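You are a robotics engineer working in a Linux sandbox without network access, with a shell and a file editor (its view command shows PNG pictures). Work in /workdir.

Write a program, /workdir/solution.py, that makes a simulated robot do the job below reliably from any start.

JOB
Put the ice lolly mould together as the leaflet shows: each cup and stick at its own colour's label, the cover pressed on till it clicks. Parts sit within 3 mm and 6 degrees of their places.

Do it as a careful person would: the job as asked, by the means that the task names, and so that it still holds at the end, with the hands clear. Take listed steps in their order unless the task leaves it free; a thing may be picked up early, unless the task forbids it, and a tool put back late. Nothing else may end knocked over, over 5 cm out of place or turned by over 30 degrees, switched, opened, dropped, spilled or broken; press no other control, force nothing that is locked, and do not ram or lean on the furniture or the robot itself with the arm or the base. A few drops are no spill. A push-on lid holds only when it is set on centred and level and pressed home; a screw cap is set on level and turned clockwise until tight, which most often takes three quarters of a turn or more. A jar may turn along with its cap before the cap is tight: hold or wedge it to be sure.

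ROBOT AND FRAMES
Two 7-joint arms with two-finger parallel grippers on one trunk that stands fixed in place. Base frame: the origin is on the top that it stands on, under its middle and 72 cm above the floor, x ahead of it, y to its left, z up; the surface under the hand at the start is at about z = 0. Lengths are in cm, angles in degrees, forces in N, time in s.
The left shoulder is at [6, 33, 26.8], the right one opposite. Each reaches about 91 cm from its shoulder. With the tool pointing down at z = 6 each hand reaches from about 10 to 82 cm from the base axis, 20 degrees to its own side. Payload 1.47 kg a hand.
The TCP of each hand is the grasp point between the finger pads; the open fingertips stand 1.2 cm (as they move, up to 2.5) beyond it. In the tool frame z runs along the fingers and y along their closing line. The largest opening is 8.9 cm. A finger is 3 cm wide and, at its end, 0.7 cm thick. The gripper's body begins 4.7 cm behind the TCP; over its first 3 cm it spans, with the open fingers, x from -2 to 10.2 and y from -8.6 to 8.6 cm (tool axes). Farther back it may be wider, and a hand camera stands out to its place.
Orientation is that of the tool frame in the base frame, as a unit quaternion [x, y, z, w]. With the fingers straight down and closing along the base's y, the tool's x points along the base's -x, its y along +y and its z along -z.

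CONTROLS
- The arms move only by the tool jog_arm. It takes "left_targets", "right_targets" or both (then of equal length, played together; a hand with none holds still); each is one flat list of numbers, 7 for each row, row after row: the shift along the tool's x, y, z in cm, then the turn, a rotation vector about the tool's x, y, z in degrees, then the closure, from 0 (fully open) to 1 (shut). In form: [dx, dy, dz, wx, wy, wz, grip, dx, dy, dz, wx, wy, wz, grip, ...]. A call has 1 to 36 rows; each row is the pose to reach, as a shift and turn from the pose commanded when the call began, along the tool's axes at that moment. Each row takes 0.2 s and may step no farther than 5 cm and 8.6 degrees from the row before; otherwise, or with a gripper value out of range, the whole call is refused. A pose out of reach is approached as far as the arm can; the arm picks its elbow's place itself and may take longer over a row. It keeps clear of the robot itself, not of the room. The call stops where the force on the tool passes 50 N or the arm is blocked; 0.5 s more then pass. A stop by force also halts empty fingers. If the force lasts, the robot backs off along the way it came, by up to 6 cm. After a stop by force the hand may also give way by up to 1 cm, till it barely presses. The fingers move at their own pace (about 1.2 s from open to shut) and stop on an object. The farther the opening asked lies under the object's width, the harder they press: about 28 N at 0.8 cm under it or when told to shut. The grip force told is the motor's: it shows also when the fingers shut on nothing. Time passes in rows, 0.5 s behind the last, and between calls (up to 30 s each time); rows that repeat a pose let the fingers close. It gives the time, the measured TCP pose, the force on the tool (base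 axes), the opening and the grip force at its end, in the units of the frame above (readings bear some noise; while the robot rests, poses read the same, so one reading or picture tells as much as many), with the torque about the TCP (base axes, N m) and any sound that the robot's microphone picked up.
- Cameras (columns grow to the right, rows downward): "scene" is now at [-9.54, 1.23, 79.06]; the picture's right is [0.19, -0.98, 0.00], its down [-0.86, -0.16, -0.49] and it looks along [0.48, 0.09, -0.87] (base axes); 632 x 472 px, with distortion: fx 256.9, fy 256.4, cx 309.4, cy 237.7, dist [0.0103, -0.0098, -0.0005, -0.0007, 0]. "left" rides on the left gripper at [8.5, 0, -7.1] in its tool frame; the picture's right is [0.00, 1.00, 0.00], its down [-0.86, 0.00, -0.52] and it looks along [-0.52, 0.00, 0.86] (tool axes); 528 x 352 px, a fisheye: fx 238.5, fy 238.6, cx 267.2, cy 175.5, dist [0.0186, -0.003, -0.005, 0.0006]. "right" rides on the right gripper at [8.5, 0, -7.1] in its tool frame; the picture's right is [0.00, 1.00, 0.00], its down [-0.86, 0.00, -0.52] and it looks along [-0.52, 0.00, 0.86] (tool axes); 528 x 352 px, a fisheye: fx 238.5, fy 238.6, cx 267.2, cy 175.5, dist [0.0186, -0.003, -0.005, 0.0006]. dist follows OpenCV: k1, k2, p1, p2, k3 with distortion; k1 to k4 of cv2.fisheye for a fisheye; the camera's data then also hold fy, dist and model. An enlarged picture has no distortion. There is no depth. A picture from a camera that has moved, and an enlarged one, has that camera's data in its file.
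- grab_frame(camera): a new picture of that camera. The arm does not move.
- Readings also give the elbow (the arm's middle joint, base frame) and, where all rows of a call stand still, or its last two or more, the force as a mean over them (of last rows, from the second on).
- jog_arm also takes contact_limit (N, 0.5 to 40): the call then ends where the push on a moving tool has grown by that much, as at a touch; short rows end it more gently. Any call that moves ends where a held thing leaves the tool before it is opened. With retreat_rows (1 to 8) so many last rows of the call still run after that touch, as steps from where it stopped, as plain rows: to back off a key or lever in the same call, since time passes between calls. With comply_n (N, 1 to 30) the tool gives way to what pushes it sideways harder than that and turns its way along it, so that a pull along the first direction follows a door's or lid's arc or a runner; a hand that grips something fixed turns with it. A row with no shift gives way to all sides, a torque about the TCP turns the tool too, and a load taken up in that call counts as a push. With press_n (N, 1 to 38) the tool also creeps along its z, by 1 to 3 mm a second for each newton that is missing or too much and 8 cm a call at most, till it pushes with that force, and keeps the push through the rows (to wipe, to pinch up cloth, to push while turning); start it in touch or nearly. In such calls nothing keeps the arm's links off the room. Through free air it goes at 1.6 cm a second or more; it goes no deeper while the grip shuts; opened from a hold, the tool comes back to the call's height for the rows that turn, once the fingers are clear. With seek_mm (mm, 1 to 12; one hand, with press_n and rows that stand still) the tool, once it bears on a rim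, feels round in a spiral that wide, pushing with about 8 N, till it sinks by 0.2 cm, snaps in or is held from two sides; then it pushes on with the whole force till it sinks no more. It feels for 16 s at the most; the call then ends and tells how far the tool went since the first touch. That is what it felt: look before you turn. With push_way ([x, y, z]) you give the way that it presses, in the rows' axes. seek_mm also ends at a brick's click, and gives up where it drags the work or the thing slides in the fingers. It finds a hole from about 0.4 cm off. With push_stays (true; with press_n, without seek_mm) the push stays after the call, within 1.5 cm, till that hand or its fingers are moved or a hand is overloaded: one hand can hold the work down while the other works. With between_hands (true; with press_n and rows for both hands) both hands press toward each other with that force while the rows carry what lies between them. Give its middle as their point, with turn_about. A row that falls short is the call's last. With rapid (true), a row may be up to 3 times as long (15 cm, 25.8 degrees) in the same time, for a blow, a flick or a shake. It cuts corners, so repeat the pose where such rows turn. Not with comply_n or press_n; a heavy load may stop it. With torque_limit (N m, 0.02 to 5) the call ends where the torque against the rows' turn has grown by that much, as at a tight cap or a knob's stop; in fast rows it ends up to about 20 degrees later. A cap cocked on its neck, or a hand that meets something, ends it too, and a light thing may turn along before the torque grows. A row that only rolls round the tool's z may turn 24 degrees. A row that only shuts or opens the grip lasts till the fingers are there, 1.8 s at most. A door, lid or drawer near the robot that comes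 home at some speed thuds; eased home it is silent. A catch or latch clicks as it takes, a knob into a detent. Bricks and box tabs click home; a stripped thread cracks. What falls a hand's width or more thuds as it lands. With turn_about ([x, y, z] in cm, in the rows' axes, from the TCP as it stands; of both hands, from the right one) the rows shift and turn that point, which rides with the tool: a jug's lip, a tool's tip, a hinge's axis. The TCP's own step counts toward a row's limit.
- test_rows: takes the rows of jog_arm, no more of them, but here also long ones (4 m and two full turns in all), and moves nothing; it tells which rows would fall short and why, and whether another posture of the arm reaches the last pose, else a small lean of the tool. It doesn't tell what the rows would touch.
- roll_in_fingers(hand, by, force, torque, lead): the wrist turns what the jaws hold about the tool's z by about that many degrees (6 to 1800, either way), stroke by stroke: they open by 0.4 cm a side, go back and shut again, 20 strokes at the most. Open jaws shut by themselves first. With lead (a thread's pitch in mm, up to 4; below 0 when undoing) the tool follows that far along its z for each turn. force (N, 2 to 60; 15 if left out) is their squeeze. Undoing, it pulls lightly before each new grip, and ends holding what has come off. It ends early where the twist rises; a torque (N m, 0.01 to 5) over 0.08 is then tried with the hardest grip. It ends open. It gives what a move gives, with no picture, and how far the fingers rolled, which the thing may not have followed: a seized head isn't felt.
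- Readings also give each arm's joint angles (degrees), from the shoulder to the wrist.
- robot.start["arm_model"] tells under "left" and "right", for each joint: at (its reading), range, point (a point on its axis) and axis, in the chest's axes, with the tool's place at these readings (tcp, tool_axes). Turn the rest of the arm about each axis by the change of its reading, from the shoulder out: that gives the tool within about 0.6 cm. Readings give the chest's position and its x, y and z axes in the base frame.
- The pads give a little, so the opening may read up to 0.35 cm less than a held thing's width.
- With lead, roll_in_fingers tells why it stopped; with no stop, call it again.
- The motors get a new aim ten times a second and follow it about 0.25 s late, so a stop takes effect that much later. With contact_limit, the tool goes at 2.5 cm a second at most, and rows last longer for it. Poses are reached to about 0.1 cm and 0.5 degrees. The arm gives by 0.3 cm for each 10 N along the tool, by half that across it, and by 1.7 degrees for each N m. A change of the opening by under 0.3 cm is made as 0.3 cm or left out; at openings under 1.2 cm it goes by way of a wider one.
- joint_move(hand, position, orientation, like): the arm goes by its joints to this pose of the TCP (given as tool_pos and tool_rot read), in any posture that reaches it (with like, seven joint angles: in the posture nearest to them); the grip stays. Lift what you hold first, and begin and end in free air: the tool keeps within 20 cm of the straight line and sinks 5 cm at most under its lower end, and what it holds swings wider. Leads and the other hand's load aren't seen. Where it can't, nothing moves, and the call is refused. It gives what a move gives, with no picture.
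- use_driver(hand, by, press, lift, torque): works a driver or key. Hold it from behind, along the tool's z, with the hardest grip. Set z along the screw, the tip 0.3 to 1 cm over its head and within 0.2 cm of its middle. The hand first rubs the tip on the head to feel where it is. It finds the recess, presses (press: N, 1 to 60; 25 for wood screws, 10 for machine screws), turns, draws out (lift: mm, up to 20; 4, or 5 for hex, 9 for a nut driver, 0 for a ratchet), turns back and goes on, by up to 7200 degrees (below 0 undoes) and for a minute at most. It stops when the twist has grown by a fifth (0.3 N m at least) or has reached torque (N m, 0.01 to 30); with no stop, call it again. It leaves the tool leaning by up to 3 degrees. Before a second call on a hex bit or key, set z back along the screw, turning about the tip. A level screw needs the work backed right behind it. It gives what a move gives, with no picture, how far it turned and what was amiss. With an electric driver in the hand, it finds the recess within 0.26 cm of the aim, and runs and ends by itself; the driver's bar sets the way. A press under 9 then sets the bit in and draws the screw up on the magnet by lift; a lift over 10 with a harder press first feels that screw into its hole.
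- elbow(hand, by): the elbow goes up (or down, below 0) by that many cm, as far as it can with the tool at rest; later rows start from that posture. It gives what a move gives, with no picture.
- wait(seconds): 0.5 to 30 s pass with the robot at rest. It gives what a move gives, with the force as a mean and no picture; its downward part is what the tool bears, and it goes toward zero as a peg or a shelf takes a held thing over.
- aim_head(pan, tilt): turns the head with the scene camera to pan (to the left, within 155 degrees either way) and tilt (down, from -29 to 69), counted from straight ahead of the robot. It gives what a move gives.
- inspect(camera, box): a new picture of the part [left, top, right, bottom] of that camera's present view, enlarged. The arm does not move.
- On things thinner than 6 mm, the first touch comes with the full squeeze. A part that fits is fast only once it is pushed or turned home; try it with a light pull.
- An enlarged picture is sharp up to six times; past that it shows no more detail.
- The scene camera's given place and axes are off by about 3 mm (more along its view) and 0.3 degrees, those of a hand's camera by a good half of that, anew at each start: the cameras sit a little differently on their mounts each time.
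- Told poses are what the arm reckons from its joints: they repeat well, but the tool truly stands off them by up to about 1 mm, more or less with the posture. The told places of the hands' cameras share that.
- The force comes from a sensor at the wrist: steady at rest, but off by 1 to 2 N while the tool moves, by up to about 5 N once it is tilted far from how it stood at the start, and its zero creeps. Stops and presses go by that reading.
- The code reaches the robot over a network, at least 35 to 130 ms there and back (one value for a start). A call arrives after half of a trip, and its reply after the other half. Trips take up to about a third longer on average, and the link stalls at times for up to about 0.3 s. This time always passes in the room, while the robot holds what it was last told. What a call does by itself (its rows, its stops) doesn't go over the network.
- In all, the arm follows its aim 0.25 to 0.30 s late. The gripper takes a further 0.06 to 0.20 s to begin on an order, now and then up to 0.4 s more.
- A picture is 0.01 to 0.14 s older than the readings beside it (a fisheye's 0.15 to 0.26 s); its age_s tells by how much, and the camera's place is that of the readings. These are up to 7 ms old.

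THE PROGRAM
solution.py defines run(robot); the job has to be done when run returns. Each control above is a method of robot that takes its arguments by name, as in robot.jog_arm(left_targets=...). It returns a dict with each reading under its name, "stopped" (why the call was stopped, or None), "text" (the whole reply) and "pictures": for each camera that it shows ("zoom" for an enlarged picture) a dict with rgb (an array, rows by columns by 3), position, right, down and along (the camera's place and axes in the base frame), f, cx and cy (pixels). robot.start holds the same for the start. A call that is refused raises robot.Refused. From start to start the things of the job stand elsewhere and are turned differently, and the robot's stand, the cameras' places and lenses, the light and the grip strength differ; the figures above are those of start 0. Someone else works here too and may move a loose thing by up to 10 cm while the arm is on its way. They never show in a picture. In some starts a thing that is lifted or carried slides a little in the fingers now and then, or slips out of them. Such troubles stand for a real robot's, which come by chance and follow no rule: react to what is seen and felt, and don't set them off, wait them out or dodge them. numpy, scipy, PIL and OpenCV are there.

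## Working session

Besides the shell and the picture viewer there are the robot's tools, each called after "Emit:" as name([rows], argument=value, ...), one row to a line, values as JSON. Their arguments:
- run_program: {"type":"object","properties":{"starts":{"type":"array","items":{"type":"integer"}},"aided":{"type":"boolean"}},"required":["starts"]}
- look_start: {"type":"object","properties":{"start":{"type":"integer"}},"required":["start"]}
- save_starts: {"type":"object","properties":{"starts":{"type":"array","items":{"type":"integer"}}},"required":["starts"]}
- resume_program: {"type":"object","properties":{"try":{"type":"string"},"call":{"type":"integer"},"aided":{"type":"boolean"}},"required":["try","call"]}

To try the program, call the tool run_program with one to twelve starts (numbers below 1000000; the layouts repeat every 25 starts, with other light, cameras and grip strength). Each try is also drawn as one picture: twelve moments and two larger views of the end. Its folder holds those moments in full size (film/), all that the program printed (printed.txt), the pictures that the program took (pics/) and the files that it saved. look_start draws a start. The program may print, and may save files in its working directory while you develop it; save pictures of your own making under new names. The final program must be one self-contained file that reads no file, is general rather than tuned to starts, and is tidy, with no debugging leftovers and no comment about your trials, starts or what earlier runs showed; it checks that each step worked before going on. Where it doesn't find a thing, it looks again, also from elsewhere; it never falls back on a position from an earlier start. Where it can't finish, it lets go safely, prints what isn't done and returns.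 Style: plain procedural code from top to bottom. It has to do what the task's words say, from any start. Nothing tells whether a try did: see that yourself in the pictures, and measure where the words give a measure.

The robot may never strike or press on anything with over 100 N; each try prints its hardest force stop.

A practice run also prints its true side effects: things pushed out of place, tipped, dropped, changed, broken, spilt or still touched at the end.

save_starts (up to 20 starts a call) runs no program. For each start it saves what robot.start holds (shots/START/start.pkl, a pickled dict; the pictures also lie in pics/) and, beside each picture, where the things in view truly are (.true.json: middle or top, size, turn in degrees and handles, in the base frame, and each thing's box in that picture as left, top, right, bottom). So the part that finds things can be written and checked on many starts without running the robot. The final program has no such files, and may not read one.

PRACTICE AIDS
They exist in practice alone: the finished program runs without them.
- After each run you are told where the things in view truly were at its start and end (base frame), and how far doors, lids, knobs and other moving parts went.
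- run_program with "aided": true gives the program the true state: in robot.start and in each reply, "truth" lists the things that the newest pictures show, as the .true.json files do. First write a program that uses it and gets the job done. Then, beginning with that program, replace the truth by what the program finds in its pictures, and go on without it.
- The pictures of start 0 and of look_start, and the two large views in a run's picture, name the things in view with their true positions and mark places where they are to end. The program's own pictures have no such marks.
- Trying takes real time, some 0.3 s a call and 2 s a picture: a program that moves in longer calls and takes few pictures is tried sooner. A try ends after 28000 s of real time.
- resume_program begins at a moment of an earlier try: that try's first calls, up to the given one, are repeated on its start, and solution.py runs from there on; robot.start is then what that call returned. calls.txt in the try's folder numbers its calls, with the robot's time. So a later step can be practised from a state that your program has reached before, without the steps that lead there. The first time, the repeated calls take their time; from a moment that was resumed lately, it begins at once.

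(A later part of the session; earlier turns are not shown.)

```bash
cd /workdir && cat src/p3_finding.py && cat src/p4_arms.py
```

```text
# ---------------------------------------------------------------- finding things anywhere on the table

# The table's plane is searched on this grid.
CORNER, CELL = np.array([-25.0, -100.0]), 0.25
GRID = np.moveaxis(np.mgrid[:560, :800], 0, -1) * CELL + CORNER


def plan_view(picture, colour, height, stride=1):
    """A colour's map laid over the grid at this height, and where the picture covers the grid."""
    grid = GRID[::stride, ::stride]
    if (height, stride) not in picture:
        picture[height, stride] = project(picture, np.dstack([grid, np.full(grid.shape[:2], height)]))
    pixels = picture[height, stride]
    return read(tint(picture, colour), pixels), in_frame(picture, pixels)


def find_table(picture):
    """The table's far right corner, where the walls meet, as a pose whose x points through the far wall."""
    redness, covered = plan_view(picture, 'red', 0.0, 2)
    near = covered & (np.linalg.norm(GRID[::2, ::2] - [30, 0], axis=-1) < 40)
    wood = covered & (np.abs(redness - np.percentile(redness[near], 75)) < 0.09)
    wood = cv2.morphologyEx(wood.astype(np.uint8), cv2.MORPH_OPEN, np.ones((7, 7)))
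    _, patches, stats, _ = cv2.connectedComponentsWithStats(wood)
    points = GRID[::2, ::2][(patches > 0) & (stats[patches, 4] > 300)]

    def sharpness(yaw):
        along = points @ turn(z=yaw)[:2, :2] + np.random.default_rng(0).uniform(-0.25, 0.25, points.shape)
        return sum(np.square(np.diff(np.histogram(a, np.arange(-200, 200))[0])).sum() for a in along.T)

    yaw = max(np.arange(-90, 0), key=sharpness)
    facing = min(turn(z=yaw), turn(z=yaw + 90), key=lambda pose: np.ptp(points @ pose[:2, 0]))
    points = points @ facing[:2, :2]
    return facing @ shift(points[:, 0].max(), points[:, 1].min())


def straddles(corners, pitch=2.0):
    """Pairs of points just within and just beyond the edges of a flat face."""
    normal = np.cross(corners[1] - corners[0], corners[2] - corners[1])
    pairs = []
    for a, b in zip(corners, np.roll(corners, -1, 0)):
        outward = np.cross(b - a, normal) / np.linalg.norm(np.cross(b - a, normal))
        count = max(round(np.linalg.norm(b - a) / pitch), 1)
        pairs += [a + (b - a) * (k + 0.5) / count + np.outer([-0.7, 0.7], outward) for k in range(count)]
    return np.array(pairs)


# For each large thing: the colour that sets it off, by how much, and where.
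OUTLINES = {
    'leaflet': ('grey', 0.2, straddles(np.array([[-21, -9.5, 0], [21, -9.5, 0], [21, 5.3, 26.5], [-21, 5.3, 26.5]]), 4)),
    'rack': ('grey', 0.25, np.vstack([straddles(ring(12.0, 3.6, 0, RACK_TOP))]
                                     + [straddles(ring(1.43, 2.53, 0, RACK_TOP, x=x))[:, ::-1] for x in HOLES])),
    'cover': ('grey', 0.6, straddles(ring(11.7, 2.8, 0, COVER_TOP))),
    'stand': ('wood', 0.7, straddles(ring(10.5, 2.8, 0, STAND_TOP))),
}


def large_guesses(picture, kind):
    """The likeliest poses of a large thing, from the contrast along its outline."""
    colour, contrast, pairs = OUTLINES[kind]
    layers = {}
    for z in set(pairs[..., 2].round(1).ravel()):
        values, covered = plan_view(picture, colour, z, 2)
        layers[z] = np.pad(np.where(covered, values / contrast, np.nan), 60, constant_values=np.nan)
    rows, columns = GRID[::2, ::2].shape[:2]
    yaws, scores = np.arange(-180, 0, 3), []
    for yaw in yaws:
        cells = np.round(carry(turn(z=yaw), pairs)[..., :2] / (2 * CELL)).astype(int) + 60
        score = np.zeros((rows // 2, columns // 2), np.float32)
        for cell, heights in zip(cells, pairs[..., 2].round(1)):
            inner, outer = (layers[z][i:i + rows:2, j:j + columns:2] for (i, j), z in zip(cell, heights))
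            score += np.fmin(np.fmax(inner - outer, 0), 1)
        scores.append(score / len(pairs))
    scores, guesses = np.array(scores), []
    for _ in range(5):
        k, i, j = np.unravel_index(np.argmax(scores), scores.shape)
        guesses.append((scores[k, i, j], on_table(*GRID[4 * i, 4 * j], yaws[k])))
        scores[:, max(i - 2, 0):i + 3, max(j - 2, 0):j + 3] = 0
    return guesses


def resting(kind, tipped):
    """The pose in which a part that is tipped this way touches the table, with its middle over the origin."""
    points = carry(tipped, np.vstack([body['points'] for body in SHAPES[kind]['solids']]))
    return shift(*-(points.min(0) + points.max(0))[:2] / 2, -points[:, 2].min()) @ tipped


# How the coloured parts may rest: their kind, their pose, which of their solids show, and the turn that repeats it.
RESTS = [('cup', np.eye(4), slice(None), 180), ('cup', resting('cup', turn(x=180)), slice(None), 180),
         ('cup', resting('cup', turn(y=85.4)), slice(None), 360), ('cup', resting('cup', turn(x=84.1)), slice(None), 360),
         ('stick', shift(z=STAND_TOP - BLADE), slice(0, 2), 180),
         ('stick', resting('stick', turn(y=-104.3)), slice(None), 360)]


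def silhouette(picture, bodies, pose, centre, size):
    """A square of the grid round `centre` that shows what these solids hide of the table."""
    eye, canvas = picture['position'], np.zeros((size, size), np.uint8)
    for body in bodies:
        rays = carry(pose, body['points']) - eye
        cells = (eye[:2] + rays[:, :2] * eye[2] / np.maximum(-rays[:, 2:], 1) - centre) / CELL + (size - 1) / 2
        cv2.fillConvexPoly(canvas, cv2.convexHull(np.round(16 * cells[:, ::-1]).astype(np.int32)), 1, shift=4)
    return canvas


def small_guesses(picture, colour):
    """For each patch of a colour: how well the part that suits it best covers it, its kind and its pose."""
    values, covered = plan_view(picture, colour, 0.0)
    mask = cv2.morphologyEx((covered & (values > 0.4)).astype(np.uint8), cv2.MORPH_CLOSE, np.ones((3, 3)))
    count, patches, stats, centres = cv2.connectedComponentsWithStats(mask)
    eye, guesses = picture['position'], []
    for k in 1 + np.argsort(-stats[1:, 4])[:8]:
        if stats[k, 4] * CELL ** 2 < 7:
            break
        size = int(np.clip(2 * stats[k, 2:4].max(), 60, 240))
        patch = cv2.getRectSubPix((patches == k).astype(np.float32), (size, size), tuple(centres[k]))
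        centre, options = CORNER + CELL * centres[k, ::-1], []
        for kind, rest, shown, period in RESTS:
            nearer = 1 - carry(rest, SHAPES[kind]['solids'][0]['points']).mean(0)[2] / eye[2]
            for yaw in range(0, period, 12):
                pose = on_table(*eye[:2] + (centre - eye[:2]) * nearer, yaw) @ rest
                for _ in range(2):
                    drawn = silhouette(picture, SHAPES[kind]['solids'][shown], pose, centre, size)
                    sums = cv2.moments(drawn)
                    off = np.array([sums['m01'], sums['m10']]) / (sums['m00'] + 1e-6) - (size - 1) / 2
                    pose = shift(*-off * CELL * nearer) @ pose
                options.append((np.minimum(drawn, patch).sum() / np.maximum(drawn, patch).sum(), kind, pose))
        guesses.append(sorted(options, key=lambda option: -option[0]))
    return guesses

# ---------------------------------------------------------------- what is known

HANDS = ('left', 'right')
rig = {}      # the robot, the model of each arm, the table and the closure last asked of each hand
now = {}      # the newest readings
things = {}   # the pose of each thing that has been found and is not held, by name
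places = {}   # where each part belongs, in the rack's frame
mounted = []  # the parts that have been put there
loads = {}    # for a hand that holds a part: the part's name and its pose in the tool frame
lost = set()  # the things that are no longer where they were last seen
sounds = []   # what the microphone has picked up


class Setback(Exception):
    """A step has not worked."""


def kind_of(name):
    return name.split()[-1]


def colour_of(name):
    return name.split()[0] if ' ' in name else None


def other(hand):
    return HANDS[hand == 'left']


def tool(hand):
    pose = shift(*now[hand + '_tool_pos'])
    pose[:3, :3] = Rotation.from_quat(now[hand + '_tool_rot']).as_matrix()
    return pose


def joints(hand):
    return np.array(now[hand + '_joint angles'], float)


def width(hand):
    return now[hand + '_grip_width']


# ---------------------------------------------------------------- the arms and the room they need

# The right arm as rods (link, from, to, radius), measured from the shoulder with the joints at FOLDED.
# The left arm is its mirror image.
FOLDED = np.array([0, 0, 0, 180, 0, 0, 0.0])
RODS = ((0, (0, -1.5, 0), (0, 5, 0), 5.0), (1, (0, 8.5, 0), (0, 8.5, 9), 5.0), (1, (0, 8.5, 9), (0, 0, 15), 5.0),
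        (2, (0, 0, 15), (0, 0, 23), 4.7), (2, (5.2, 2, 29.3), (5.2, -7.5, 29.3), 4.6),
        (3, (5.2, -8, 29.3), (13, -8, 19), 4.5), (3, (13, -8, 19), (13, 2, 17), 4.5),
        (4, (13, 0, 17), (13, 0, 7), 4.5), (4, (13, -4.5, 4), (13, -4.5, -5), 3.9),
        (5, (13, 1.5, -5), (20.6, 0, -3.5), 4.1), (5, (20.6, 0, -3.5), (20.6, 0, -13), 4.1))
MAST = (((0, 0, 1), (0, 0, 3), 6.5), ((-9, 0, 9), (5.5, 0, 9), 3.6), ((-1, 0, 11), (-16, 0, 72), 3.8),
        ((-16, 0, 76), (-11, 0, 80), 8.0))
ARM_ROOM, HAND_ROOM, WAY_ROOM = 1.5, 0.5, 1.2
LOOSE_TOP = 10.0  # nothing that may be moved about stands higher
# The walls stand this far off the table; the side wall gives way to a barred window behind its jamb.
WALL, JAMB, BARS = 1.5, -61.0, 8.0


def beads(start, end, radius):
    """A rod as a row of spheres: x, y, z and radius."""
    count = 2 + int(np.linalg.norm(np.subtract(end, start)) / radius)
    return np.linspace([*start, radius], [*end, radius], count)


def hand_spheres(opening):
    tip, gap = tip_reach(opening), opening / 2
    finger = [(x, gap + 0.35, tip - back, 0.35) for x in (-1.25, 0, 1.25) for back in (0.35, 1.5, 2.7, 3.85)]
    finger += [(0, gap + 0.8, tip - 1.5, 0.65), (0, gap + 0.8, tip - 2.7, 0.65), (0, gap + 1.3, tip - 4.4, 1.4)]
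    side = [(0, gap + 2.8, tip - 6.3, 1.5), (0, gap / 2 + 3.6, -6.8, 1.7), (0, 1.7, -6.8, 2.6), (0, 1.3, -10, 3.2)]
    middle = [(0, 0, -13, 4.0), (-3.8, 0, -9.8, 2.4), (9.5, 0, -8, 2.4), (6, 0, -10.5, 1.5)]
    half = np.vstack([finger, np.add(side, [0, 0, 0, HAND_ROOM])])
    return np.vstack([half, half * [1, -1, 1, 1], np.add(middle, [0, 0, 0, HAND_ROOM])])


def links(arm, angles):
    """For each row of joint angles, the poses of the seven links and of the tool."""
    pose, poses = np.eye(4), []
    for j in range(7):
        step = np.tile(np.eye(4), (len(angles), 1, 1))
        turns = np.outer(angles[:, j] - arm['at'][j], arm['axis'][j])
        step[:, :3, :3] = Rotation.from_rotvec(turns, degrees=True).as_matrix()
        step[:, :3, 3] = arm['point'][j] - step[:, :3, :3] @ arm['point'][j]
        pose = pose @ step
        poses.append(pose)
    return np.stack(poses + [pose @ arm['tool']], 1)


def model_arm(hand):
    model, chest = now['arm_model'][hand], shift(*now['chest position'])
    chest[:3, :3] = np.transpose(now['chest axes'])
    axes = np.array(model['axis']) @ chest[:3, :3].T
    arm = {'at': np.array(model['at']), 'range': np.array(model['range']), 'point': carry(chest, model['point']),
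           'axis': axes / np.linalg.norm(axes, axis=1, keepdims=True), 'tool': tool(hand),
           'side': np.sign(axes[0, 2]), 'link': [], 'spheres': []}
    folded = inverse(links(arm, FOLDED[None])[0]) @ shift(*arm['point'][0])
    for link, start, end, radius in RODS:
        for sphere in beads(start, end, radius + ARM_ROOM):
            arm['link'].append(link)
            arm['spheres'].append([*carry(folded[link], sphere[:3] * [1, arm['side'], 1]), sphere[3]])
    return arm


def spheres(hand, angles, opening, load=None):
    """For each row of joint angles, the centres of spheres that fill the arm and its load; their radii and links."""
    arm, local = rig[hand], [hand_spheres(opening)]
    for centre, half in SHAPES[kind_of(load[0])]['blocks'] if load else ():
        corners = list(itertools.product(*[np.linspace(-h, h, 2 + int(h / 1.5)) for h in half]))
        local.append(np.column_stack([carry(load[1] @ centre, corners), np.zeros(len(corners))]))
    local = np.vstack([arm['spheres']] + local)
    link = np.array(arm['link'] + [7] * (len(local) - len(arm['link'])))
    poses = links(arm, angles)[:, link]
    return np.einsum('nsij,sj->nsi', poses[..., :3, :3], local[:, :3]) + poses[..., :3, 3], local[:, 3], link


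def clearance(hand, angles, opening, load=None, target=None, mate=None, floor=0.0):
    """For each row of joint angles, the room that is left round the arm, and round the hand with its load.

    The thing named `target` does not count. `mate` holds the postures of the other arm, if not its present one.
    """
    centres, radii, link = spheres(hand, angles, opening, load)
    x, y, z = np.moveaxis(carry(inverse(rig['table']), centres), -1, 0)
    gaps = np.min([z - floor, WALL - x, y + BARS, np.hypot(np.maximum(JAMB - x, 0), np.maximum(y + WALL, 0))], 0)
    low = z - radii < 33
    for name, pose in things.items():
        for centre, half in SHAPES[kind_of(name)]['blocks'] if name != target else ():
            beyond = np.abs(carry(inverse(pose @ centre), centres[low])) - half
            gap = np.linalg.norm(np.maximum(beyond, 0), axis=1) + np.minimum(beyond.max(1), 0)
            gaps[low] = np.minimum(gaps[low], gap)
    fixed = [beads(*carry(turn(z=now['head pan, tilt'][0]), rod[:2]), rod[2]) for rod in MAST]
    fixed += [beads(rig[side]['point'][0] * [1, 1, 0], rig[side]['point'][0], 6.0) for side in HANDS]
    for posture in [joints(other(hand))] if mate is None else mate:
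        balls, sizes, _ = spheres(other(hand), posture[None], width(other(hand)), loads.get(other(hand)))
        fixed.append(np.column_stack([balls[0], sizes]))
    fixed = np.vstack(fixed)
    for k in np.flatnonzero(link >= 1):
        others = fixed if link[k] >= 3 else fixed[np.linalg.norm(fixed[:, :2] - rig[hand]['point'][0, :2], axis=1) > 1]
        gaps[:, k] = np.minimum(gaps[:, k], (cdist(centres[:, k], others[:, :3]) - others[:, 3]).min(1))
    upper, lower = link <= 2, link >= 5
    between = np.linalg.norm(centres[:, lower, None] - centres[:, None, upper], axis=-1) - radii[upper] + ARM_ROOM
    gaps[:, lower] = np.minimum(gaps[:, lower], between.min(2))
    gaps -= radii
    return gaps[:, link < 7].min(1), gaps[:, link == 7].min(1)


def solve(arm, angles, goals, rounds):
    """Leads each row of joint angles to its goal for the tool; also tells which got there within their ranges."""
    for _ in range(rounds):
        poses = links(arm, angles)
        tips = poses[:, 7, :3, 3]
        twist = Rotation.from_matrix(goals[:, :3, :3] @ poses[:, 7, :3, :3].transpose(0, 2, 1)).as_rotvec()
        error = np.hstack([(goals[:, :3, 3] - tips) / 30, twist])
        axes = np.einsum('njab,jb->nja', poses[:, :7, :3, :3], arm['axis'])
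        points = np.einsum('njab,jb->nja', poses[:, :7, :3, :3], arm['point']) + poses[:, :7, :3, 3]
        rates = np.concatenate([np.cross(axes, tips[:, None] - points) / 30, axes], 2)
        step = (rates @ np.linalg.solve(rates.transpose(0, 2, 1) @ rates + 1e-3 * np.eye(6), error[..., None]))[..., 0]
        angles = angles + np.degrees(step / np.maximum(1, np.abs(step).max(1, keepdims=True) / 0.5))
        angles[:, 6] = (angles[:, 6] + 180) % 360 - 180
    margin = np.array([8, 4, 8, 2, 8, 6, 10])
    inside = ((angles > arm['range'][:, 0] + margin) & (angles < arm['range'][:, 1] - margin)).all(1)
    return angles, inside & (angles[:, 3] > 38) & (np.abs(error).max(1) < 1e-3)


def rate_ways(hand, ways, opening, load=None, target=None, mate=None, tries=30):
    """Finds postures for each way, which is a row of tool poses to be passed in straight lines.

    Gives the cost of each way (infinite where it is blocked or out of reach) and the joint angles at its poses.
    Where a way leads down, the load is meant to touch and does not count.
    """
    arm, ways, random = rig[hand], np.array(ways), rig['random']
    goals = np.repeat(ways, tries, 0)
    wrists = goals[:, 0, :3, 3] - 20 * goals[:, 0, :3, 2] - arm['point'][0]
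    seeds = np.tile([0, -10, 0, 120, 0, 70, 0.0], (len(goals), 1))
    seeds[2::6, 3:6], seeds[5::6, 3:6] = (150, 160, -60), (150, -160, -60)
    wild = np.tile(np.linspace(0, 1.4, tries), len(ways))[:, None]
    swivel = 45 * wild * random.normal(size=(len(goals), 1))
    seeds += swivel * [1, 0, -1, 0, 0, 0, 0] + wild * random.normal(size=seeds.shape) * [15, 20, 15, 10, 30, 15, 90]
    seeds[:, 0] += arm['side'] * heading(wrists.T)
    seeds[1::tries] = joints(hand)
    angles, good = solve(arm, seeds, goals[:, 0], 25)
    costs = (np.abs(angles - joints(hand)) @ [2, 2, 2, 1, 1, 1, 0.5] + np.abs(angles) @ [0, 0, 1, 0, 2, 0, 0]) / 100
    rows, room = np.flatnonzero(good), np.full(len(goals), 4.0)
    postures = np.repeat(angles[:, None], ways.shape[1], 1)
    for k in range(ways.shape[1]):
        if len(rows):
            before = postures[rows, max(k - 1, 0)]
            postures[rows, k], good = solve(arm, before, goals[rows, k], 6)
            aloft = ways[0, k, 2, 3] > ways[0, 0, 2, 3] - 1
            arm_room, hand_room = clearance(hand, postures[rows, k], opening, load if aloft else None, target, mate)
            room[rows] = np.minimum(room[rows], np.minimum(arm_room, 2 * hand_room + 1))
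            rows = rows[good & (np.abs(postures[rows, k] - before).max(1) < 45) & (arm_room > 0) & (hand_room > 0.05)]
    costs = np.where(np.isin(np.arange(len(goals)), rows), costs + 4 - room, np.inf).reshape(len(ways), tries)
    return costs.min(1), postures[costs.argmin(1) + tries * np.arange(len(ways))]


def line(start, end, count=4):
    """Poses from one to another, for poses that are turned alike."""
    return list(np.linspace(start, end, count))


def route(hand, goal):
    """Postures between which the joints can move in straight lines, from the present one to `goal`."""
    limits, random, ends = (rig[hand]['range'] + [10, -10]).T, rig['random'], np.array([joints(hand), goal])

    def room(angles):
        return np.minimum(*clearance(hand, angles, width(hand), loads.get(hand), floor=LOOSE_TOP))

    def free_part(a, b):
        angles = np.linspace(a, b, 2 + int(np.abs(b - a) @ [1, 1, 0.7, 0.7, 0.4, 0.4, 0.2] / 2.5))
        needed = np.minimum((end_room - 0.1 + 0.03 * cdist(angles, ends)).min(1), WAY_ROOM)
        for k in range(0, len(angles), 25):
            free = room(angles[k:k + 25]) >= needed[k:k + 25]
            if not free.all():
                return angles[max(k + np.argmin(free) - 3, 0)], False
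        return b, True

    end_room, trees = room(ends), [[end] for end in ends[:, None]]
    for attempt in range(400):
        aim = ends[1]
        if attempt:
            aim = ends[0] + random.uniform(size=7 if attempt % 3 == 0 else 1) * (ends[1] - ends[0])
            aim = np.clip(aim + random.uniform(3, min(10 + attempt, 60)) * random.normal(size=7), *limits)
        for tree in trees[::-1 if attempt % 2 else 1]:
            branch = min(tree, key=lambda branch: np.linalg.norm(branch[-1] - aim))
            aim, arrived = free_part(branch[-1], aim)
            tree.append(np.vstack([branch, aim]))
        if arrived:
            rest, stops = list(trees[0][-1][1:]) + list(trees[1][-1][-2::-1]), [ends[0]]
            while rest:
                k = next((k for k in range(len(rest) - 1, 0, -1) if free_part(stops[-1], rest[k])[1]), 0)
                stops, rest = stops + [rest[k]], rest[k + 1:]
            return stops
    raise Setback(f'the {hand} arm finds no free way')


# ---------------------------------------------------------------- moving


def call(control, **arguments):
    try:
        reply = getattr(rig['robot'], control)(**arguments)
    except rig['robot'].Refused as refusal:
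        raise Setback(f'{control} was refused: {refusal}') from None
    now.update(reply)
    sounds.extend(line for line in reply['text'].splitlines() if line.startswith('heard'))
    return reply


def check_loads():
    for hand, (name, pose) in list(loads.items()):
        if width(hand) < rig[hand]['holding'] - 0.45:
            del loads[hand]
            lost.add(name)
            raise Setback(f'the {name} has slipped out of the fingers')


def travel(hand, goal):
    stops = route(hand, goal)
    for start, end in zip(stops, stops[1:]):
        count = 1 + int((np.abs(end - start) / [45, 45, 45, 45, 70, 70, 180]).max())
        for angles in np.linspace(start, end, count + 1)[1:]:
            pose = links(rig[hand], angles[None])[0, 7]
            reply = call('joint_move', hand=hand, position=pose[:3, 3].tolist(), like=angles.tolist(),
                         orientation=Rotation.from_matrix(pose[:3, :3]).as_quat().tolist())
            rig[hand]['aim'] = tool(hand) if reply['stopped'] else pose
            check_loads()
            if reply['stopped'] or apart(tool(hand), pose)[0] > 1:
                raise Setback(f'the {hand} arm was stopped on its way: {reply["stopped"]}')


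def slide(hand, goal, pace=2.0, **limits):
    """Moves the tool in a straight line, by `pace` for each row."""
    step = inverse(rig[hand]['aim']) @ goal
    move = np.r_[step[:3, 3], turn_of(step)]
    count = min(1 + int(max(np.linalg.norm(move[:3]) / pace, np.linalg.norm(move[3:]) / 5)), 36)
    rows = [[*move * (k + 1) / count, rig[hand]['closure']] for k in range(count)]
    reply = call('jog_arm', **{hand + '_targets': np.ravel(rows).tolist()}, **limits)
    rig[hand]['aim'] = tool(hand) if reply['stopped'] else goal
    check_loads()
    return reply


def set_opening(hand, opening):
    rig[hand]['closure'] = float(np.clip(1 - opening / OPEN, 0, 1))
    call('jog_arm', **{hand + '_targets': [0, 0, 0, 0, 0, 0, rig[hand]['closure']] * 2})


def rise(hand, height=14.0):
    """Lifts a hand straight up until its fingertips and what it holds are at least this high."""
    centres, radii, link = spheres(hand, joints(hand)[None], width(hand), loads.get(hand))
    lacking = height - (centres[0, :, 2] - radii)[link == 7].min()
    if lacking > 0.5:
        slide(hand, shift(z=lacking) @ tool(hand))


def park(hand, mate=()):
    """Raises an arm on its own side, where it hides nothing and leaves room for these postures of the other."""
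    options = np.array([[swing, lean, 0, 45 + lean, 0, 135, roll] for swing in range(-140, 141, 10)
                        for lean in (-15, 0) for roll in (np.clip(joints(hand)[6], -150, 150), -90, 0, 90)], float)
    costs = 1 + np.abs(options - joints(hand)).sum(1) / 100
    if tool(hand)[2, 3] > 55:
        options, costs = np.vstack([joints(hand), options]), np.r_[0, costs]
    room = np.minimum(*clearance(hand, options, width(hand), loads.get(hand), mate=[joints(other(hand)), *mate]))
    best = options[np.argmin(costs + np.abs(options[:, 0] + 25) / 30 - 4 * np.minimum(room, 2.5))]
    if np.abs(best - joints(hand)).max() > 12:
        rise(hand)
        travel(hand, best)


def best_way(hand, ways, opening, load=None, target=None, mate=None):
    """Of several ways, the cheapest: its cost, its number and the joint angles at its poses."""
    costs, postures = rate_ways(hand, ways, opening, load, target, mate)
    best = int(np.argmin(costs))
    return costs[best], best, postures[best]


def start_way(hand, ways, opening, target=None, extra=0.0):
    """Parks the other arm and goes to the start of the best of these ways; gives its number, or None."""
    for mate in ([], None):
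        costs, postures = rate_ways(hand, ways, opening, loads.get(hand), target, mate)
        best = int(np.argmin(costs + extra))
        if not np.isfinite(costs[best]):
            return None
        if mate is not None and other(hand) not in loads:
            park(other(hand), postures[best])
    travel(hand, postures[best, 0])
    return best
```

```bash
cd /workdir && cat src/p5_looking.py
```

```text
# ---------------------------------------------------------------- looking

DOWN = turn(x=180)
SURE = 0.55  # a thing is taken as seen when this share of its edges is found


def calibrate(hand):
    """How far a hand's camera is off its told place, from where it sees the fingers."""
    fingers, share = fit(rig['lenses'][hand], finger_shape(width(hand)), tool(hand), tool(hand),
                         [0.3, 0.3, 0.3, 0.02, 0.02, 0.02], 'dark', reach=0.5)
    return (inverse(tool(hand)) @ fingers)[:3, 3] * (share > 0.25)


def take_picture(camera, centre=None, radius=0.0):
    """A new picture; with `centre`, an enlarged one of what lies within `radius` of it."""
    if centre is None:
        picture = dict(call('grab_frame', camera=camera)['pictures'][camera])
    else:
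        lens = rig['lenses'][camera]
        if camera in HANDS:
            centre = carry(rig[camera]['tool'] @ inverse(tool(camera)), centre)
        size = np.array(lens['rgb'].shape[1::-1])
        half = min(lens['f'] * np.arctan2(radius, np.linalg.norm(centre - lens['position'])), size.min() / 2)
        half = half * (size / size.min() if camera == 'scene' else 1)
        middle = np.clip(project(lens, centre), half, size - half)
        box = np.r_[middle - half, middle + half].round().astype(int).tolist()
        picture = dict(call('inspect', camera=camera, box=box)['pictures']['zoom'])
    if camera in HANDS:
        picture['position'] = picture['position'] - tool(camera)[:3, :3] @ rig[camera]['offset']
    return picture


def close_up(camera, name, pose):
    """An enlarged picture of a thing that is at this pose."""
    points = np.vstack([body['points'] for body in SHAPES[kind_of(name)]['solids']])
    low, high = points.min(0), points.max(0)
    return take_picture(camera, carry(pose, (low + high) / 2), np.linalg.norm(high - low) / 2)


def shape_of(name, pose):
    if name == 'rack' and 'cover' in mounted:
        return COVERED_RACK
    if kind_of(name) == 'stick' and slope(pose[:3, 2]) < 30:
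        return SLOTTED_STICK
    return SHAPES[kind_of(name)]


def screens(name, pose):
    """The shapes and poses of all that may hide a thing which is at this pose."""
    poses = {other_name: other_pose for other_name, other_pose in things.items() if other_name != name}
    if name == 'rack':
        poses.update({part: pose @ places[part] for part in mounted})
        if 'cover' in mounted:
            del poses['cover']
    poses.update({part: tool(hand) @ held for hand, (part, held) in loads.items() if part != name})
    return ([(SHAPES[kind_of(part)], at) for part, at in poses.items() if np.linalg.norm(at[:2, 3] - pose[:2, 3]) < 30]
            + [(hand_shape(width(hand)), tool(hand)) for hand in HANDS if tool(hand)[2, 3] < 55])


def nearest_way_round(pose, like):
    """The parts look the same after half a turn about their own z."""
    return min(pose, pose @ turn(z=180), key=lambda option: apart(option, like)[1])


def note(name, pose):
    things[name] = pose
    if name == 'rack':
        things.update({part: pose @ places[part] for part in mounted})


def refit(picture, name, pose, reach):
    return fit_resting(picture, shape_of(name, pose), pose, colour_of(name), screens(name, pose), reach)


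def measure(picture, name):
    """Measures exactly where a thing is, in an enlarged picture."""
    pose, share = refit(picture, name, things[name], 0.5)
    if share < SURE:
        raise Setback(f'the {name} has been moved')
    note(name, pose)


def is_plausible(picture, name, pose):
    """Whether the thing would be on the table, and neither a drawing in the leaflet nor a part of the mould."""
    middle = carry(pose, SHAPES[kind_of(name)]['solids'][0]['points'].mean(0))
    x, y, _ = carry(inverse(rig['table']), middle)
    if not (-TABLE_SIZE[0] < x < 0 < y < TABLE_SIZE[1]):
        return False
    solids = [(SHAPES[kind_of(part)], things[part]) for part in ['leaflet'] + mounted * (name != 'rack')
              if part in things and part != name and colour_of(part) in (None, colour_of(name))]
    return not screened(picture['position'], middle[None], solids, -1.0)[0]


def locate(picture, name):
    """Seeks a thing all over a picture. Gives its likeliest pose and the share of its edges that show there."""
    if kind_of(name) in OUTLINES:
        starts = [pose for _, pose in large_guesses(picture, kind_of(name))[:4]]
    else:
        starts = []
        for options in small_guesses(picture, colour_of(name)):
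            least = max(0.3, options[0][0] - 0.12)
            starts += [pose for overlap, kind, pose in options if kind == kind_of(name) and overlap > least][:4]
    if name in things:
        starts = [things[name]] + [nearest_way_round(pose, things[name]) for pose in starts]
    fits = [refit(picture, name, pose, 1.0) for pose in starts if is_plausible(picture, name, pose)]
    return max(fits, key=lambda result: result[1], default=(None, 0.0))


def sight(picture, name):
    """Finds a thing anew where it should show, and tells whether it still is about where it was."""
    pose, share = locate(picture, name)
    if share < SURE:
        lost.add(name)
        raise Setback(f'the {name} is not where it was')
    distance, angle = apart(pose, things[name])
    note(name, pose)
    return distance < 2.5 and angle < 20


def go_and_look(poses, hands):
    """Brings the hand that gets there most easily to one of these poses; gives that hand, if there is one."""
    ways = [[pose] for pose in poses]
    for hand in sorted(hands, key=lambda hand: best_way(hand, ways, width(hand), loads.get(hand), mate=[])[0]):
        if start_way(hand, ways, width(hand)) is not None:
            return hand
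    return None


def survey(needed):
    """Looks over the table for all loose things, and then from other places till the needed one is found."""
    for hand in HANDS:
        if hand not in loads:
            park(hand)
    held = [name for name, _ in loads.values()]
    sought, shares = [name for name in ['rack', *PARTS, 'wood stand'] if name not in mounted + held], {}

    def examine(picture):
        for name in sought:
            pose, share = locate(picture, name)
            if share > shares.get(name, SURE):
                shares[name] = share
                note(name, pose)
                lost.discard(name)

    for y in (25, 55, 85):
        examine(take_picture('scene', carry(rig['table'], [-40, y, 3]), 32))
    last = things[needed][:2, 3] if needed in things else np.zeros(2)
    spots = [carry(rig['table'], [x, y, 28]) for x in (-32, -55) for y in (20, 45, 70, 95)]
    for spot in sorted(spots, key=lambda spot: np.linalg.norm(spot[:2] - last)):
        if needed not in shares:
            hand = go_and_look([shift(*spot) @ turn(z=yaw) @ DOWN for yaw in range(0, 360, 45)], list(loads) or HANDS)
            if hand:
                examine(take_picture(hand))
    if needed not in shares:
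        raise Setback(f'the {needed} is nowhere to be seen')


def read_labels(picture):
    """Notes where each part belongs, if the picture shows the four labels."""
    rack = things['rack']
    side = np.sign(carry(inverse(rack), picture['position'])[1])
    spots = carry(rack, [[(hole + x, side * LABEL_Y, LABEL_Z + z) for x in np.linspace(-1.4, 1.4, 9)
                          for z in (-0.3, 0, 0.3)] for hole in HOLES])
    pixels = project(picture, spots)
    hidden = screened(picture['position'], spots.reshape(-1, 3), screens('rack', rack)).reshape(len(HOLES), -1)
    shown = in_frame(picture, pixels) & ~hidden
    matches = {colour: (read(tint(picture, colour), pixels) * shown).mean(1) for colour in COLOURS}
    order = max(itertools.permutations(COLOURS), key=lambda order: sum(matches[c][k] for k, c in enumerate(order)))
    own = sorted(matches[colour][k] for k, colour in enumerate(order))
    if own[1] > 0.2 and sum(own) > 0.8 * np.sum(list(matches.values())):
        places['cover'] = shift(z=RACK_TOP)
        for colour, hole in zip(order, HOLES):
            places[colour + ' cup'] = shift(hole, 0, RACK_TOP - CUP_RIM)
            places[colour + ' stick'] = shift(hole, 0, RACK_TOP + COVER_TOP - BLADE)


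def find_places():
    """The labels are on one long side of the rack: tries the head's camera, then a hand's from either side."""
    picture = close_up('scene', 'rack', things['rack'])
    sight(picture, 'rack')
    read_labels(picture)
    near = np.sign(carry(inverse(things['rack']), picture['position'])[1])
    for side in (-near, near):
        if not places:
            poses = [things['rack'] @ shift(y=side * LABEL_Y) @ turn(z=90 * side + yaw) @ shift(out, 0, 20) @ DOWN
                     for yaw in (-20, 0, 20) for out in rig['random'].uniform([0, 3], [3, 6])]
            hand = go_and_look(poses, HANDS)
            if hand:
                sight(take_picture(hand), 'rack')
                read_labels(close_up(hand, 'rack', things['rack']))
    if not places:
        raise Setback('the labels cannot be read')
```

```bash
cd /workdir && cat src/p6_task.py
```

```text
# ---------------------------------------------------------------- handling the parts

# How each kind of part may be held by its top: a cost, the width that the fingers close on, and the point between them.
TOP_GRIPS = {'cup': ((0, 5.5, shift(z=7.5)), (8, 3.3, shift(z=7.5) @ turn(z=90))),
             'cover': ((0, 5.6, shift(z=1.8)), (3, 5.6, shift(x=-3, z=1.8)), (3, 5.6, shift(x=3, z=1.8))),
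             'stick': ((0, 1.0, shift(z=7.2) @ turn(z=90)), (8, 2.2, shift(z=7.2)))}
# How it may be held when it lies: a cost, its widths along its own x and y, and the point between the fingers.
SIDE_GRIPS = {'cup': ((0, (2.45, 4.45), (0, 0, 2.4)), (8, (3.3, 5.5), (0, 0, 6.9))),
              'cover': ((0, (5.6, 5.6), (6, 0, 1.5)), (0, (5.6, 5.6), (-6, 0, 1.5))),
              'stick': ((0, (0.3, 1.3), (0, 0, 2.5)), (8, (1.0, 2.2), (0, 0, 7.2)))}
# The height of a part's foot while it is carried, and just before it goes into its place.
CARRY, HOVER = 14.5, {'cup': 9.0, 'cover': 10.6, 'stick': 10.0}
PLAY, TOUCH = 2.0, 3.0


def leaning(point, across, spare=1.0):
    """Grips round a point, upright or leaning and either way round, that reach at most `spare` below it; with costs."""
    grips = []
    for cost, lean, aside in ((0, 0, 0), (4, -20, 0), (7, 15, 0), (12, 45, 1)):
        depth = min((spare - (1.3 - aside) * abs(np.sin(np.radians(lean)))) / np.cos(np.radians(lean)), 1.3)
        if depth > 0.5 or not lean:
            grips += [(cost, point @ turn(z=flip) @ DOWN @ turn(y=lean) @ shift(aside, 0, depth - tip_reach(across)))
                      for flip in (0, 180)]
    return grips


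def usual_grips(name):
    _, across, point = TOP_GRIPS[kind_of(name)][0]
    return across, [grip for _, grip in leaning(point, across)[:2]]


def grips_for(name):
    """The ways to pick a part up as it now rests, as (cost, width, grips with their own costs)."""
    pose, kind = things[name], kind_of(name)
    if is_upright(pose):
        return [(cost, across, leaning(point, across)) for cost, across, point in TOP_GRIPS[kind]]
    axis, options = int(abs(pose[2, 1]) < 0.5), []
    for cost, widths, point in SIDE_GRIPS[kind]:
        point = shift(*carry(pose, point)) @ turn(z=heading(pose[:3, axis]) + 90)
        options.append((cost, widths[axis], leaning(inverse(pose) @ point, widths[axis], point[2, 3] - 0.3)))
    return options


def leaves_top_free(name, grip, across):
    """Whether the other hand could take a part by its top while it is held in this grip."""
    top_width, top_grips = usual_grips(name)
    giver, taker = hand_spheres(across + PLAY), hand_spheres(top_width + PLAY)
    return any((cdist(carry(grip, giver[:, :3]), carry(top, taker[:, :3])) - giver[:, 3:] - taker[:, 3]).min() > 0.6
               for top in top_grips)


def is_upright(pose):
    return slope(pose[:3, 2]) < 35


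def placing_ways(name, grip):
    """Ways that show the rack from beside it and then lead a part, held in this grip, into its place."""
    ways = []
    for flip, side in itertools.product((0, 180), (-9, 9)):
        seat = things['rack'] @ places[name] @ turn(z=flip)
        over = shift(z=CARRY - seat[2, 3]) @ seat @ grip
        beside = things['rack'] @ shift(z=CARRY) @ turn(z=flip) @ grip @ shift(y=side)
        ways.append(line(shift(z=over[2, 3] - beside[2, 3]) @ beside, over, 3)[:-1] + line(over, seat @ grip, 3))
    return ways


def picking_plans(name):
    """For each hand and width of grip: the least cost, the hand, the width, the grips, their ways and their costs."""
    plans = []
    for cost, across, grips in grips_for(name):
        for hand in HANDS:
            if plans and min(plan[0] for plan in plans) < cost + 4:
                continue
            extra = cost + np.array([lean_cost for lean_cost, _ in grips], float)
            if is_upright(things[name]):
                placing = [best_way(hand, placing_ways(name, grip), across + PLAY, (name, inverse(grip)), name, [])[0]
                           for _, grip in grips[::2]]
                extra += np.minimum(np.repeat(placing, 2), 60 if kind_of(name) == 'stick' else 20)
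            else:
                extra += [0 if leaves_top_free(name, grip, across) else 20 for _, grip in grips]
            ways = [line(shift(z=CARRY - 1) @ things[name] @ grip, things[name] @ grip) for _, grip in grips]
            costs = rate_ways(hand, ways, across + PLAY, None, name, [])[0] + extra
            plans.append((costs.min(), hand, across, [grip for _, grip in grips], ways, extra))
    return sorted(plans, key=lambda plan: plan[0])


def close_on(hand, name, grip, across):
    """Shuts the fingers on a part, and makes sure that they hold it."""
    set_opening(hand, across - 1.0)
    if not across - 0.45 < width(hand) < across + 0.4:
        found = width(hand)
        set_opening(hand, max(across, found) + PLAY)
        raise Setback(f'the fingers closed to {found} cm on the {name}')
    rig[hand]['holding'] = width(hand)
    loads[hand] = name, inverse(grip)


def let_go(hand):
    name, held = loads.pop(hand)
    things[name] = tool(hand) @ held
    set_opening(hand, width(hand) + PLAY)


def pick_up(name):
    for _, hand, across, grips, ways, extra in picking_plans(name):
        best = start_way(hand, ways, across + PLAY, name, extra)
        if best is not None:
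            break
    else:
        lost.add(name)
        raise Setback(f'neither hand can get at the {name}')
    grip = grips[best]
    set_opening(hand, across + PLAY)
    if not sight(take_picture(hand), name):
        raise Setback(f'the {name} has been moved')
    goal = things[name] @ grip
    slide(hand, shift(z=max(LOOSE_TOP + 3 - goal[2, 3], 4)) @ goal)
    measure(close_up(hand, name, things[name]), name)
    goal = things[name] @ grip
    slide(hand, shift(z=tool(hand)[2, 3] - goal[2, 3]) @ goal)
    slide(hand, goal, 0.5, contact_limit=TOUCH)
    if apart(tool(hand), goal)[0] > 0.4:
        raise Setback(f'the fingers met something on their way to the {name}')
    close_on(hand, name, grip, across)
    del things[name]
    rise(hand, CARRY)


def check_grip(hand):
    """Measures how a part sits in the fingers; it can only slide and turn between their flats."""
    name, held = loads[hand]
    picture, pads = close_up(hand, name, tool(hand) @ held), tool(hand) @ shift(z=1.5)
    for slid in (0, 1, 2):
        pose, share = fit(picture, SHAPES[kind_of(name)], shift(z=-slid) @ tool(hand) @ held, pads,
                          [0.5, 0.1, 0.5, 0.5, 10, 1.5], colour_of(name), [(hand_shape(width(hand)), tool(hand))], 0.5)
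        if share > SURE:
            loads[hand] = name, inverse(tool(hand)) @ pose
            return


def hand_over(giver):
    """Turns a part over in the air and passes it to the other hand, which takes it by its top."""
    taker, (name, held), random = other(giver), loads[giver], rig['random']
    across, grips = usual_grips(name)

    def approaches(spot):
        return [line(spot @ grip @ shift(z=-7), spot @ grip, 3) for grip in grips]

    spots = [shift(*random.uniform([22, -18, 22], [42, 18, 30])) @ turn(z=random.uniform(0, 360))
             @ turn(y=random.uniform(-45, 45)) for _ in range(80)]
    offers = [line(spot @ inverse(held), spot @ inverse(held) @ shift(z=-6), 2) for spot in spots]
    giving, postures = rate_ways(giver, offers, width(giver), loads[giver], None, [], 10)
    taking = rate_ways(taker, sum(map(approaches, spots), []), across + PLAY, None, None, [], 10)[0]
    costs = {k: giving[k] + best_way(taker, approaches(spots[k]), across + PLAY, mate=postures[k, :1])[0]
             for k in np.argsort(giving + taking.reshape(-1, 2).min(1))[:12]}
    best = min(costs, key=costs.get)
    if not np.isfinite(costs[best]):
        set_down(giver)
        raise Setback(f'the {name} has to be gripped anew to pass it on')
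    park(taker, postures[best])
    travel(giver, postures[best, 0])
    set_opening(taker, across + PLAY)
    best = start_way(taker, approaches(tool(giver) @ held), across + PLAY)
    if best is None:
        raise Setback(f'the {taker} hand cannot get at the {name}')
    pose = tool(giver) @ held
    picture, hands = take_picture(taker, carry(pose, [0, 0, 5]), 8), [(hand_shape(width(h)), tool(h)) for h in HANDS]
    for reach in (1.2, 0.4):
        pose, share = fit(picture, SHAPES[kind_of(name)], pose, tool(giver) @ shift(z=1.5), [0.7, 0.2, 0.7, 1, 10, 2],
                          colour_of(name), hands, reach)
    if share < SURE:
        raise Setback(f'the {taker} hand does not see the {name}')
    loads[giver], goal = (name, inverse(tool(giver)) @ pose), pose @ grips[best]
    slide(taker, goal @ shift(z=-4))
    slide(taker, goal, 0.5, contact_limit=TOUCH)
    if apart(tool(taker), goal)[0] > 0.6:
        slide(taker, tool(taker) @ shift(z=-6))
        raise Setback(f'the {taker} hand was stopped on its way to the {name}')
    close_on(taker, name, grips[best], across)
    del loads[giver]
    set_opening(giver, width(giver) + PLAY)
    slide(giver, tool(giver) @ shift(z=-6))


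def put_in(hand):
    """Takes the held part to its place and lowers it till it bears on something."""
    name, held = loads[hand]
    kind, ways = kind_of(name), placing_ways(name, inverse(held))
    best = start_way(hand, ways, width(hand) + PLAY)
    if best is None:
        set_down(hand)
        raise Setback(f'the {name} has to be gripped anew to reach its place')
    seat = ways[best][-1] @ held
    check_grip(hand)
    if not sight(take_picture(hand), 'rack'):
        raise Setback('the rack has been moved')

    def tool_at(height):
        goal = nearest_way_round(things['rack'] @ places[name], seat)
        return shift(z=height - goal[2, 3]) @ goal @ inverse(loads[hand][1])

    if kind == 'cover':
        measure(close_up(hand, 'rack', things['rack']), 'rack')
    slide(hand, tool_at(CARRY))
    slide(hand, tool_at(HOVER[kind]), 0.5, contact_limit=TOUCH)
    if kind != 'cover':
        measure(take_picture(hand, carry(seat, [0, 0, 7]), 9), 'rack')
        slide(hand, tool_at(HOVER[kind]))
    slide(hand, tool_at(seat[2, 3] - 0.2), 0.3, contact_limit=TOUCH)
    lacking = (tool(hand) @ loads[hand][1])[2, 3] - seat[2, 3]
    if lacking > 1.2:
        raise Setback(f'the {name} stopped {lacking:.1f} cm short of its place')
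    let_go(hand)
    rise(hand, CARRY)
    return hand


def set_down(hand):
    """Sets the held part on a free patch of the table, where both hands reach it."""
    name, held = loads[hand]
    rise(hand, CARRY)
    centres, _, link = spheres(hand, joints(hand)[None], width(hand), loads[hand])
    drop = centres[0, link == 7, 2].min()
    lengths = {'leaflet': 24, 'rack': 12, 'cover': 12, 'wood stand': 10}
    taken = [carry(pose, np.linspace([-1, 0, 0], [1, 0, 0], 9) * lengths.get(part, 0)) for part, pose in things.items()]
    taken = np.vstack(taken + [(0, 0, 0), (12, 0, 0), (12, 33, 0), (12, -33, 0)])
    spots = carry(rig['table'], [(x, y, 0) for x in range(-62, -15, 4) for y in range(14, 107, 4)])
    merits = np.minimum(cdist(spots, taken).min(1), 18) - np.linalg.norm(spots - [33, 0, 0], axis=1) / 6
    middle = (tool(hand) @ held)[:3, 3] * [1, 1, 0]
    goals = [shift(*spot) @ turn(z=yaw) @ shift(*-middle) @ tool(hand)
             for spot in spots[np.argsort(-merits)[:3]] for yaw in (0, 90, 180, 270)]
    start_way(hand, [line(goal, shift(z=1 - drop) @ goal, 3) for goal in goals], width(hand) + PLAY)
    slide(hand, shift(z=-drop - 1) @ tool(hand), 0.5, contact_limit=TOUCH)
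    let_go(hand)
    lost.add(name)
    rise(hand)


def look_at_place(name):
    """Brings a hand over a part's place; gives that hand."""
    over = things['rack'] @ places[name] @ shift(z=CARRY - 4)
    hand = go_and_look([over @ grip for grip in usual_grips(name)[1]], HANDS)
    if not hand:
        raise Setback(f'no hand gets over the place of the {name}')
    return hand


def press_cover(hand):
    """Presses on the middle of the cover with the shut fingers, harder and harder, till it clicks."""
    set_opening(hand, 0)
    top = nearest_way_round(things['rack'] @ shift(z=RACK_TOP + COVER_TOP + tip_reach(0)) @ DOWN, tool(hand))
    slide(hand, shift(z=3) @ top)
    slide(hand, shift(z=-0.3) @ top, 0.3, contact_limit=TOUCH)
    if abs(tool(hand)[2, 3] - top[2, 3] - 0.3) < 1.0:
        for _ in range(10):
            if has_clicked() or slide(hand, shift(z=-0.25) @ rig[hand]['aim'])['stopped']:
                break
    rise(hand, CARRY)


def has_clicked():
    return any('snap' in sound or 'click' in sound for sound in sounds)


def check_place(picture, name):
    """Measures whether a part sits in its place."""
    rack, share = refit(picture, 'rack', things['rack'], 0.5)
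    if share < SURE:
        lost.update(('rack', name))
        raise Setback('the rack has been moved')
    note('rack', rack)
    seat = rack @ places[name]
    pose, share = fit(picture, shape_of(name, seat), seat, seat @ shift(z=6 * (name != 'cover')),
                      [0.3, 0.3, 0.3, 3, 3, 5], colour_of(name), screens(name, seat), 0.6)
    distance, angle = apart(pose @ shift(z=4.5), seat @ shift(z=4.5))
    if share < 0.45 or distance > 0.4 or angle > 6:
        things[name] = pose
        lost.update([name] * (share < 0.45))
        raise Setback(f'the {name} does not sit in its place')


def is_about_in_place(name):
    seat = things['rack'] @ places[name]
    distance, angle = apart(nearest_way_round(things[name], seat) @ shift(z=4.5), seat @ shift(z=4.5))
    return distance < 0.9 and angle < 10


def mount(name):
    """One attempt to bring a part to its place, from whatever state an earlier attempt has left."""
    for needed in ['rack'] + [name] * (not loads):
        if needed in lost or needed not in things:
            survey(needed)
    if not loads and is_about_in_place(name):
        hand = look_at_place(name)
    else:
        if not loads:
            pick_up(name)
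        for hand, (_, held) in list(loads.items()):
            if not is_upright(DOWN @ held):
                hand_over(hand)
        hand = put_in(*loads)
    if name == 'cover' and not has_clicked():
        press_cover(hand)
        if not has_clicked():
            raise Setback('the cover has not clicked')
    check_place(take_picture(hand, carry(things['rack'] @ places[name], [0, 0, 5]), 13), name)
    mounted.append(name)
    note('rack', things['rack'])


def persist(step, *arguments):
    """Tries a step again after a setback, with the hands lifted clear."""
    for _ in range(9):
        try:
            return step(*arguments)
        except Setback as setback:
            print(f'Trying again: {setback}.')
        for hand in HANDS:
            with contextlib.suppress(Setback):
                rise(hand, CARRY)
    return step(*arguments)


def get_bearings():
    if 'rack' in lost or not lost:
        survey('rack')
    find_places()


def run(robot):
    now.update(robot.start)
    rig.update(robot=robot, random=np.random.default_rng(0), lenses=dict(robot.start['pictures']))
    for hand in HANDS:
        rig[hand] = model_arm(hand)
        rig[hand].update(aim=tool(hand), closure=0.0, offset=calibrate(hand))
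    overview = dict(rig['lenses']['scene'])
    rig['table'] = find_table(overview)
    things['leaflet'] = locate(overview, 'leaflet')[0]
    try:
        persist(get_bearings)
        for name in PARTS:
            persist(mount, name)
    except Setback as setback:
        print(f'Giving up: {setback}. Not in place:', ', '.join(name for name in PARTS if name not in mounted))
    for hand in HANDS:
        with contextlib.suppress(Setback):
            if hand in loads:
                set_down(hand)
            park(hand)
```

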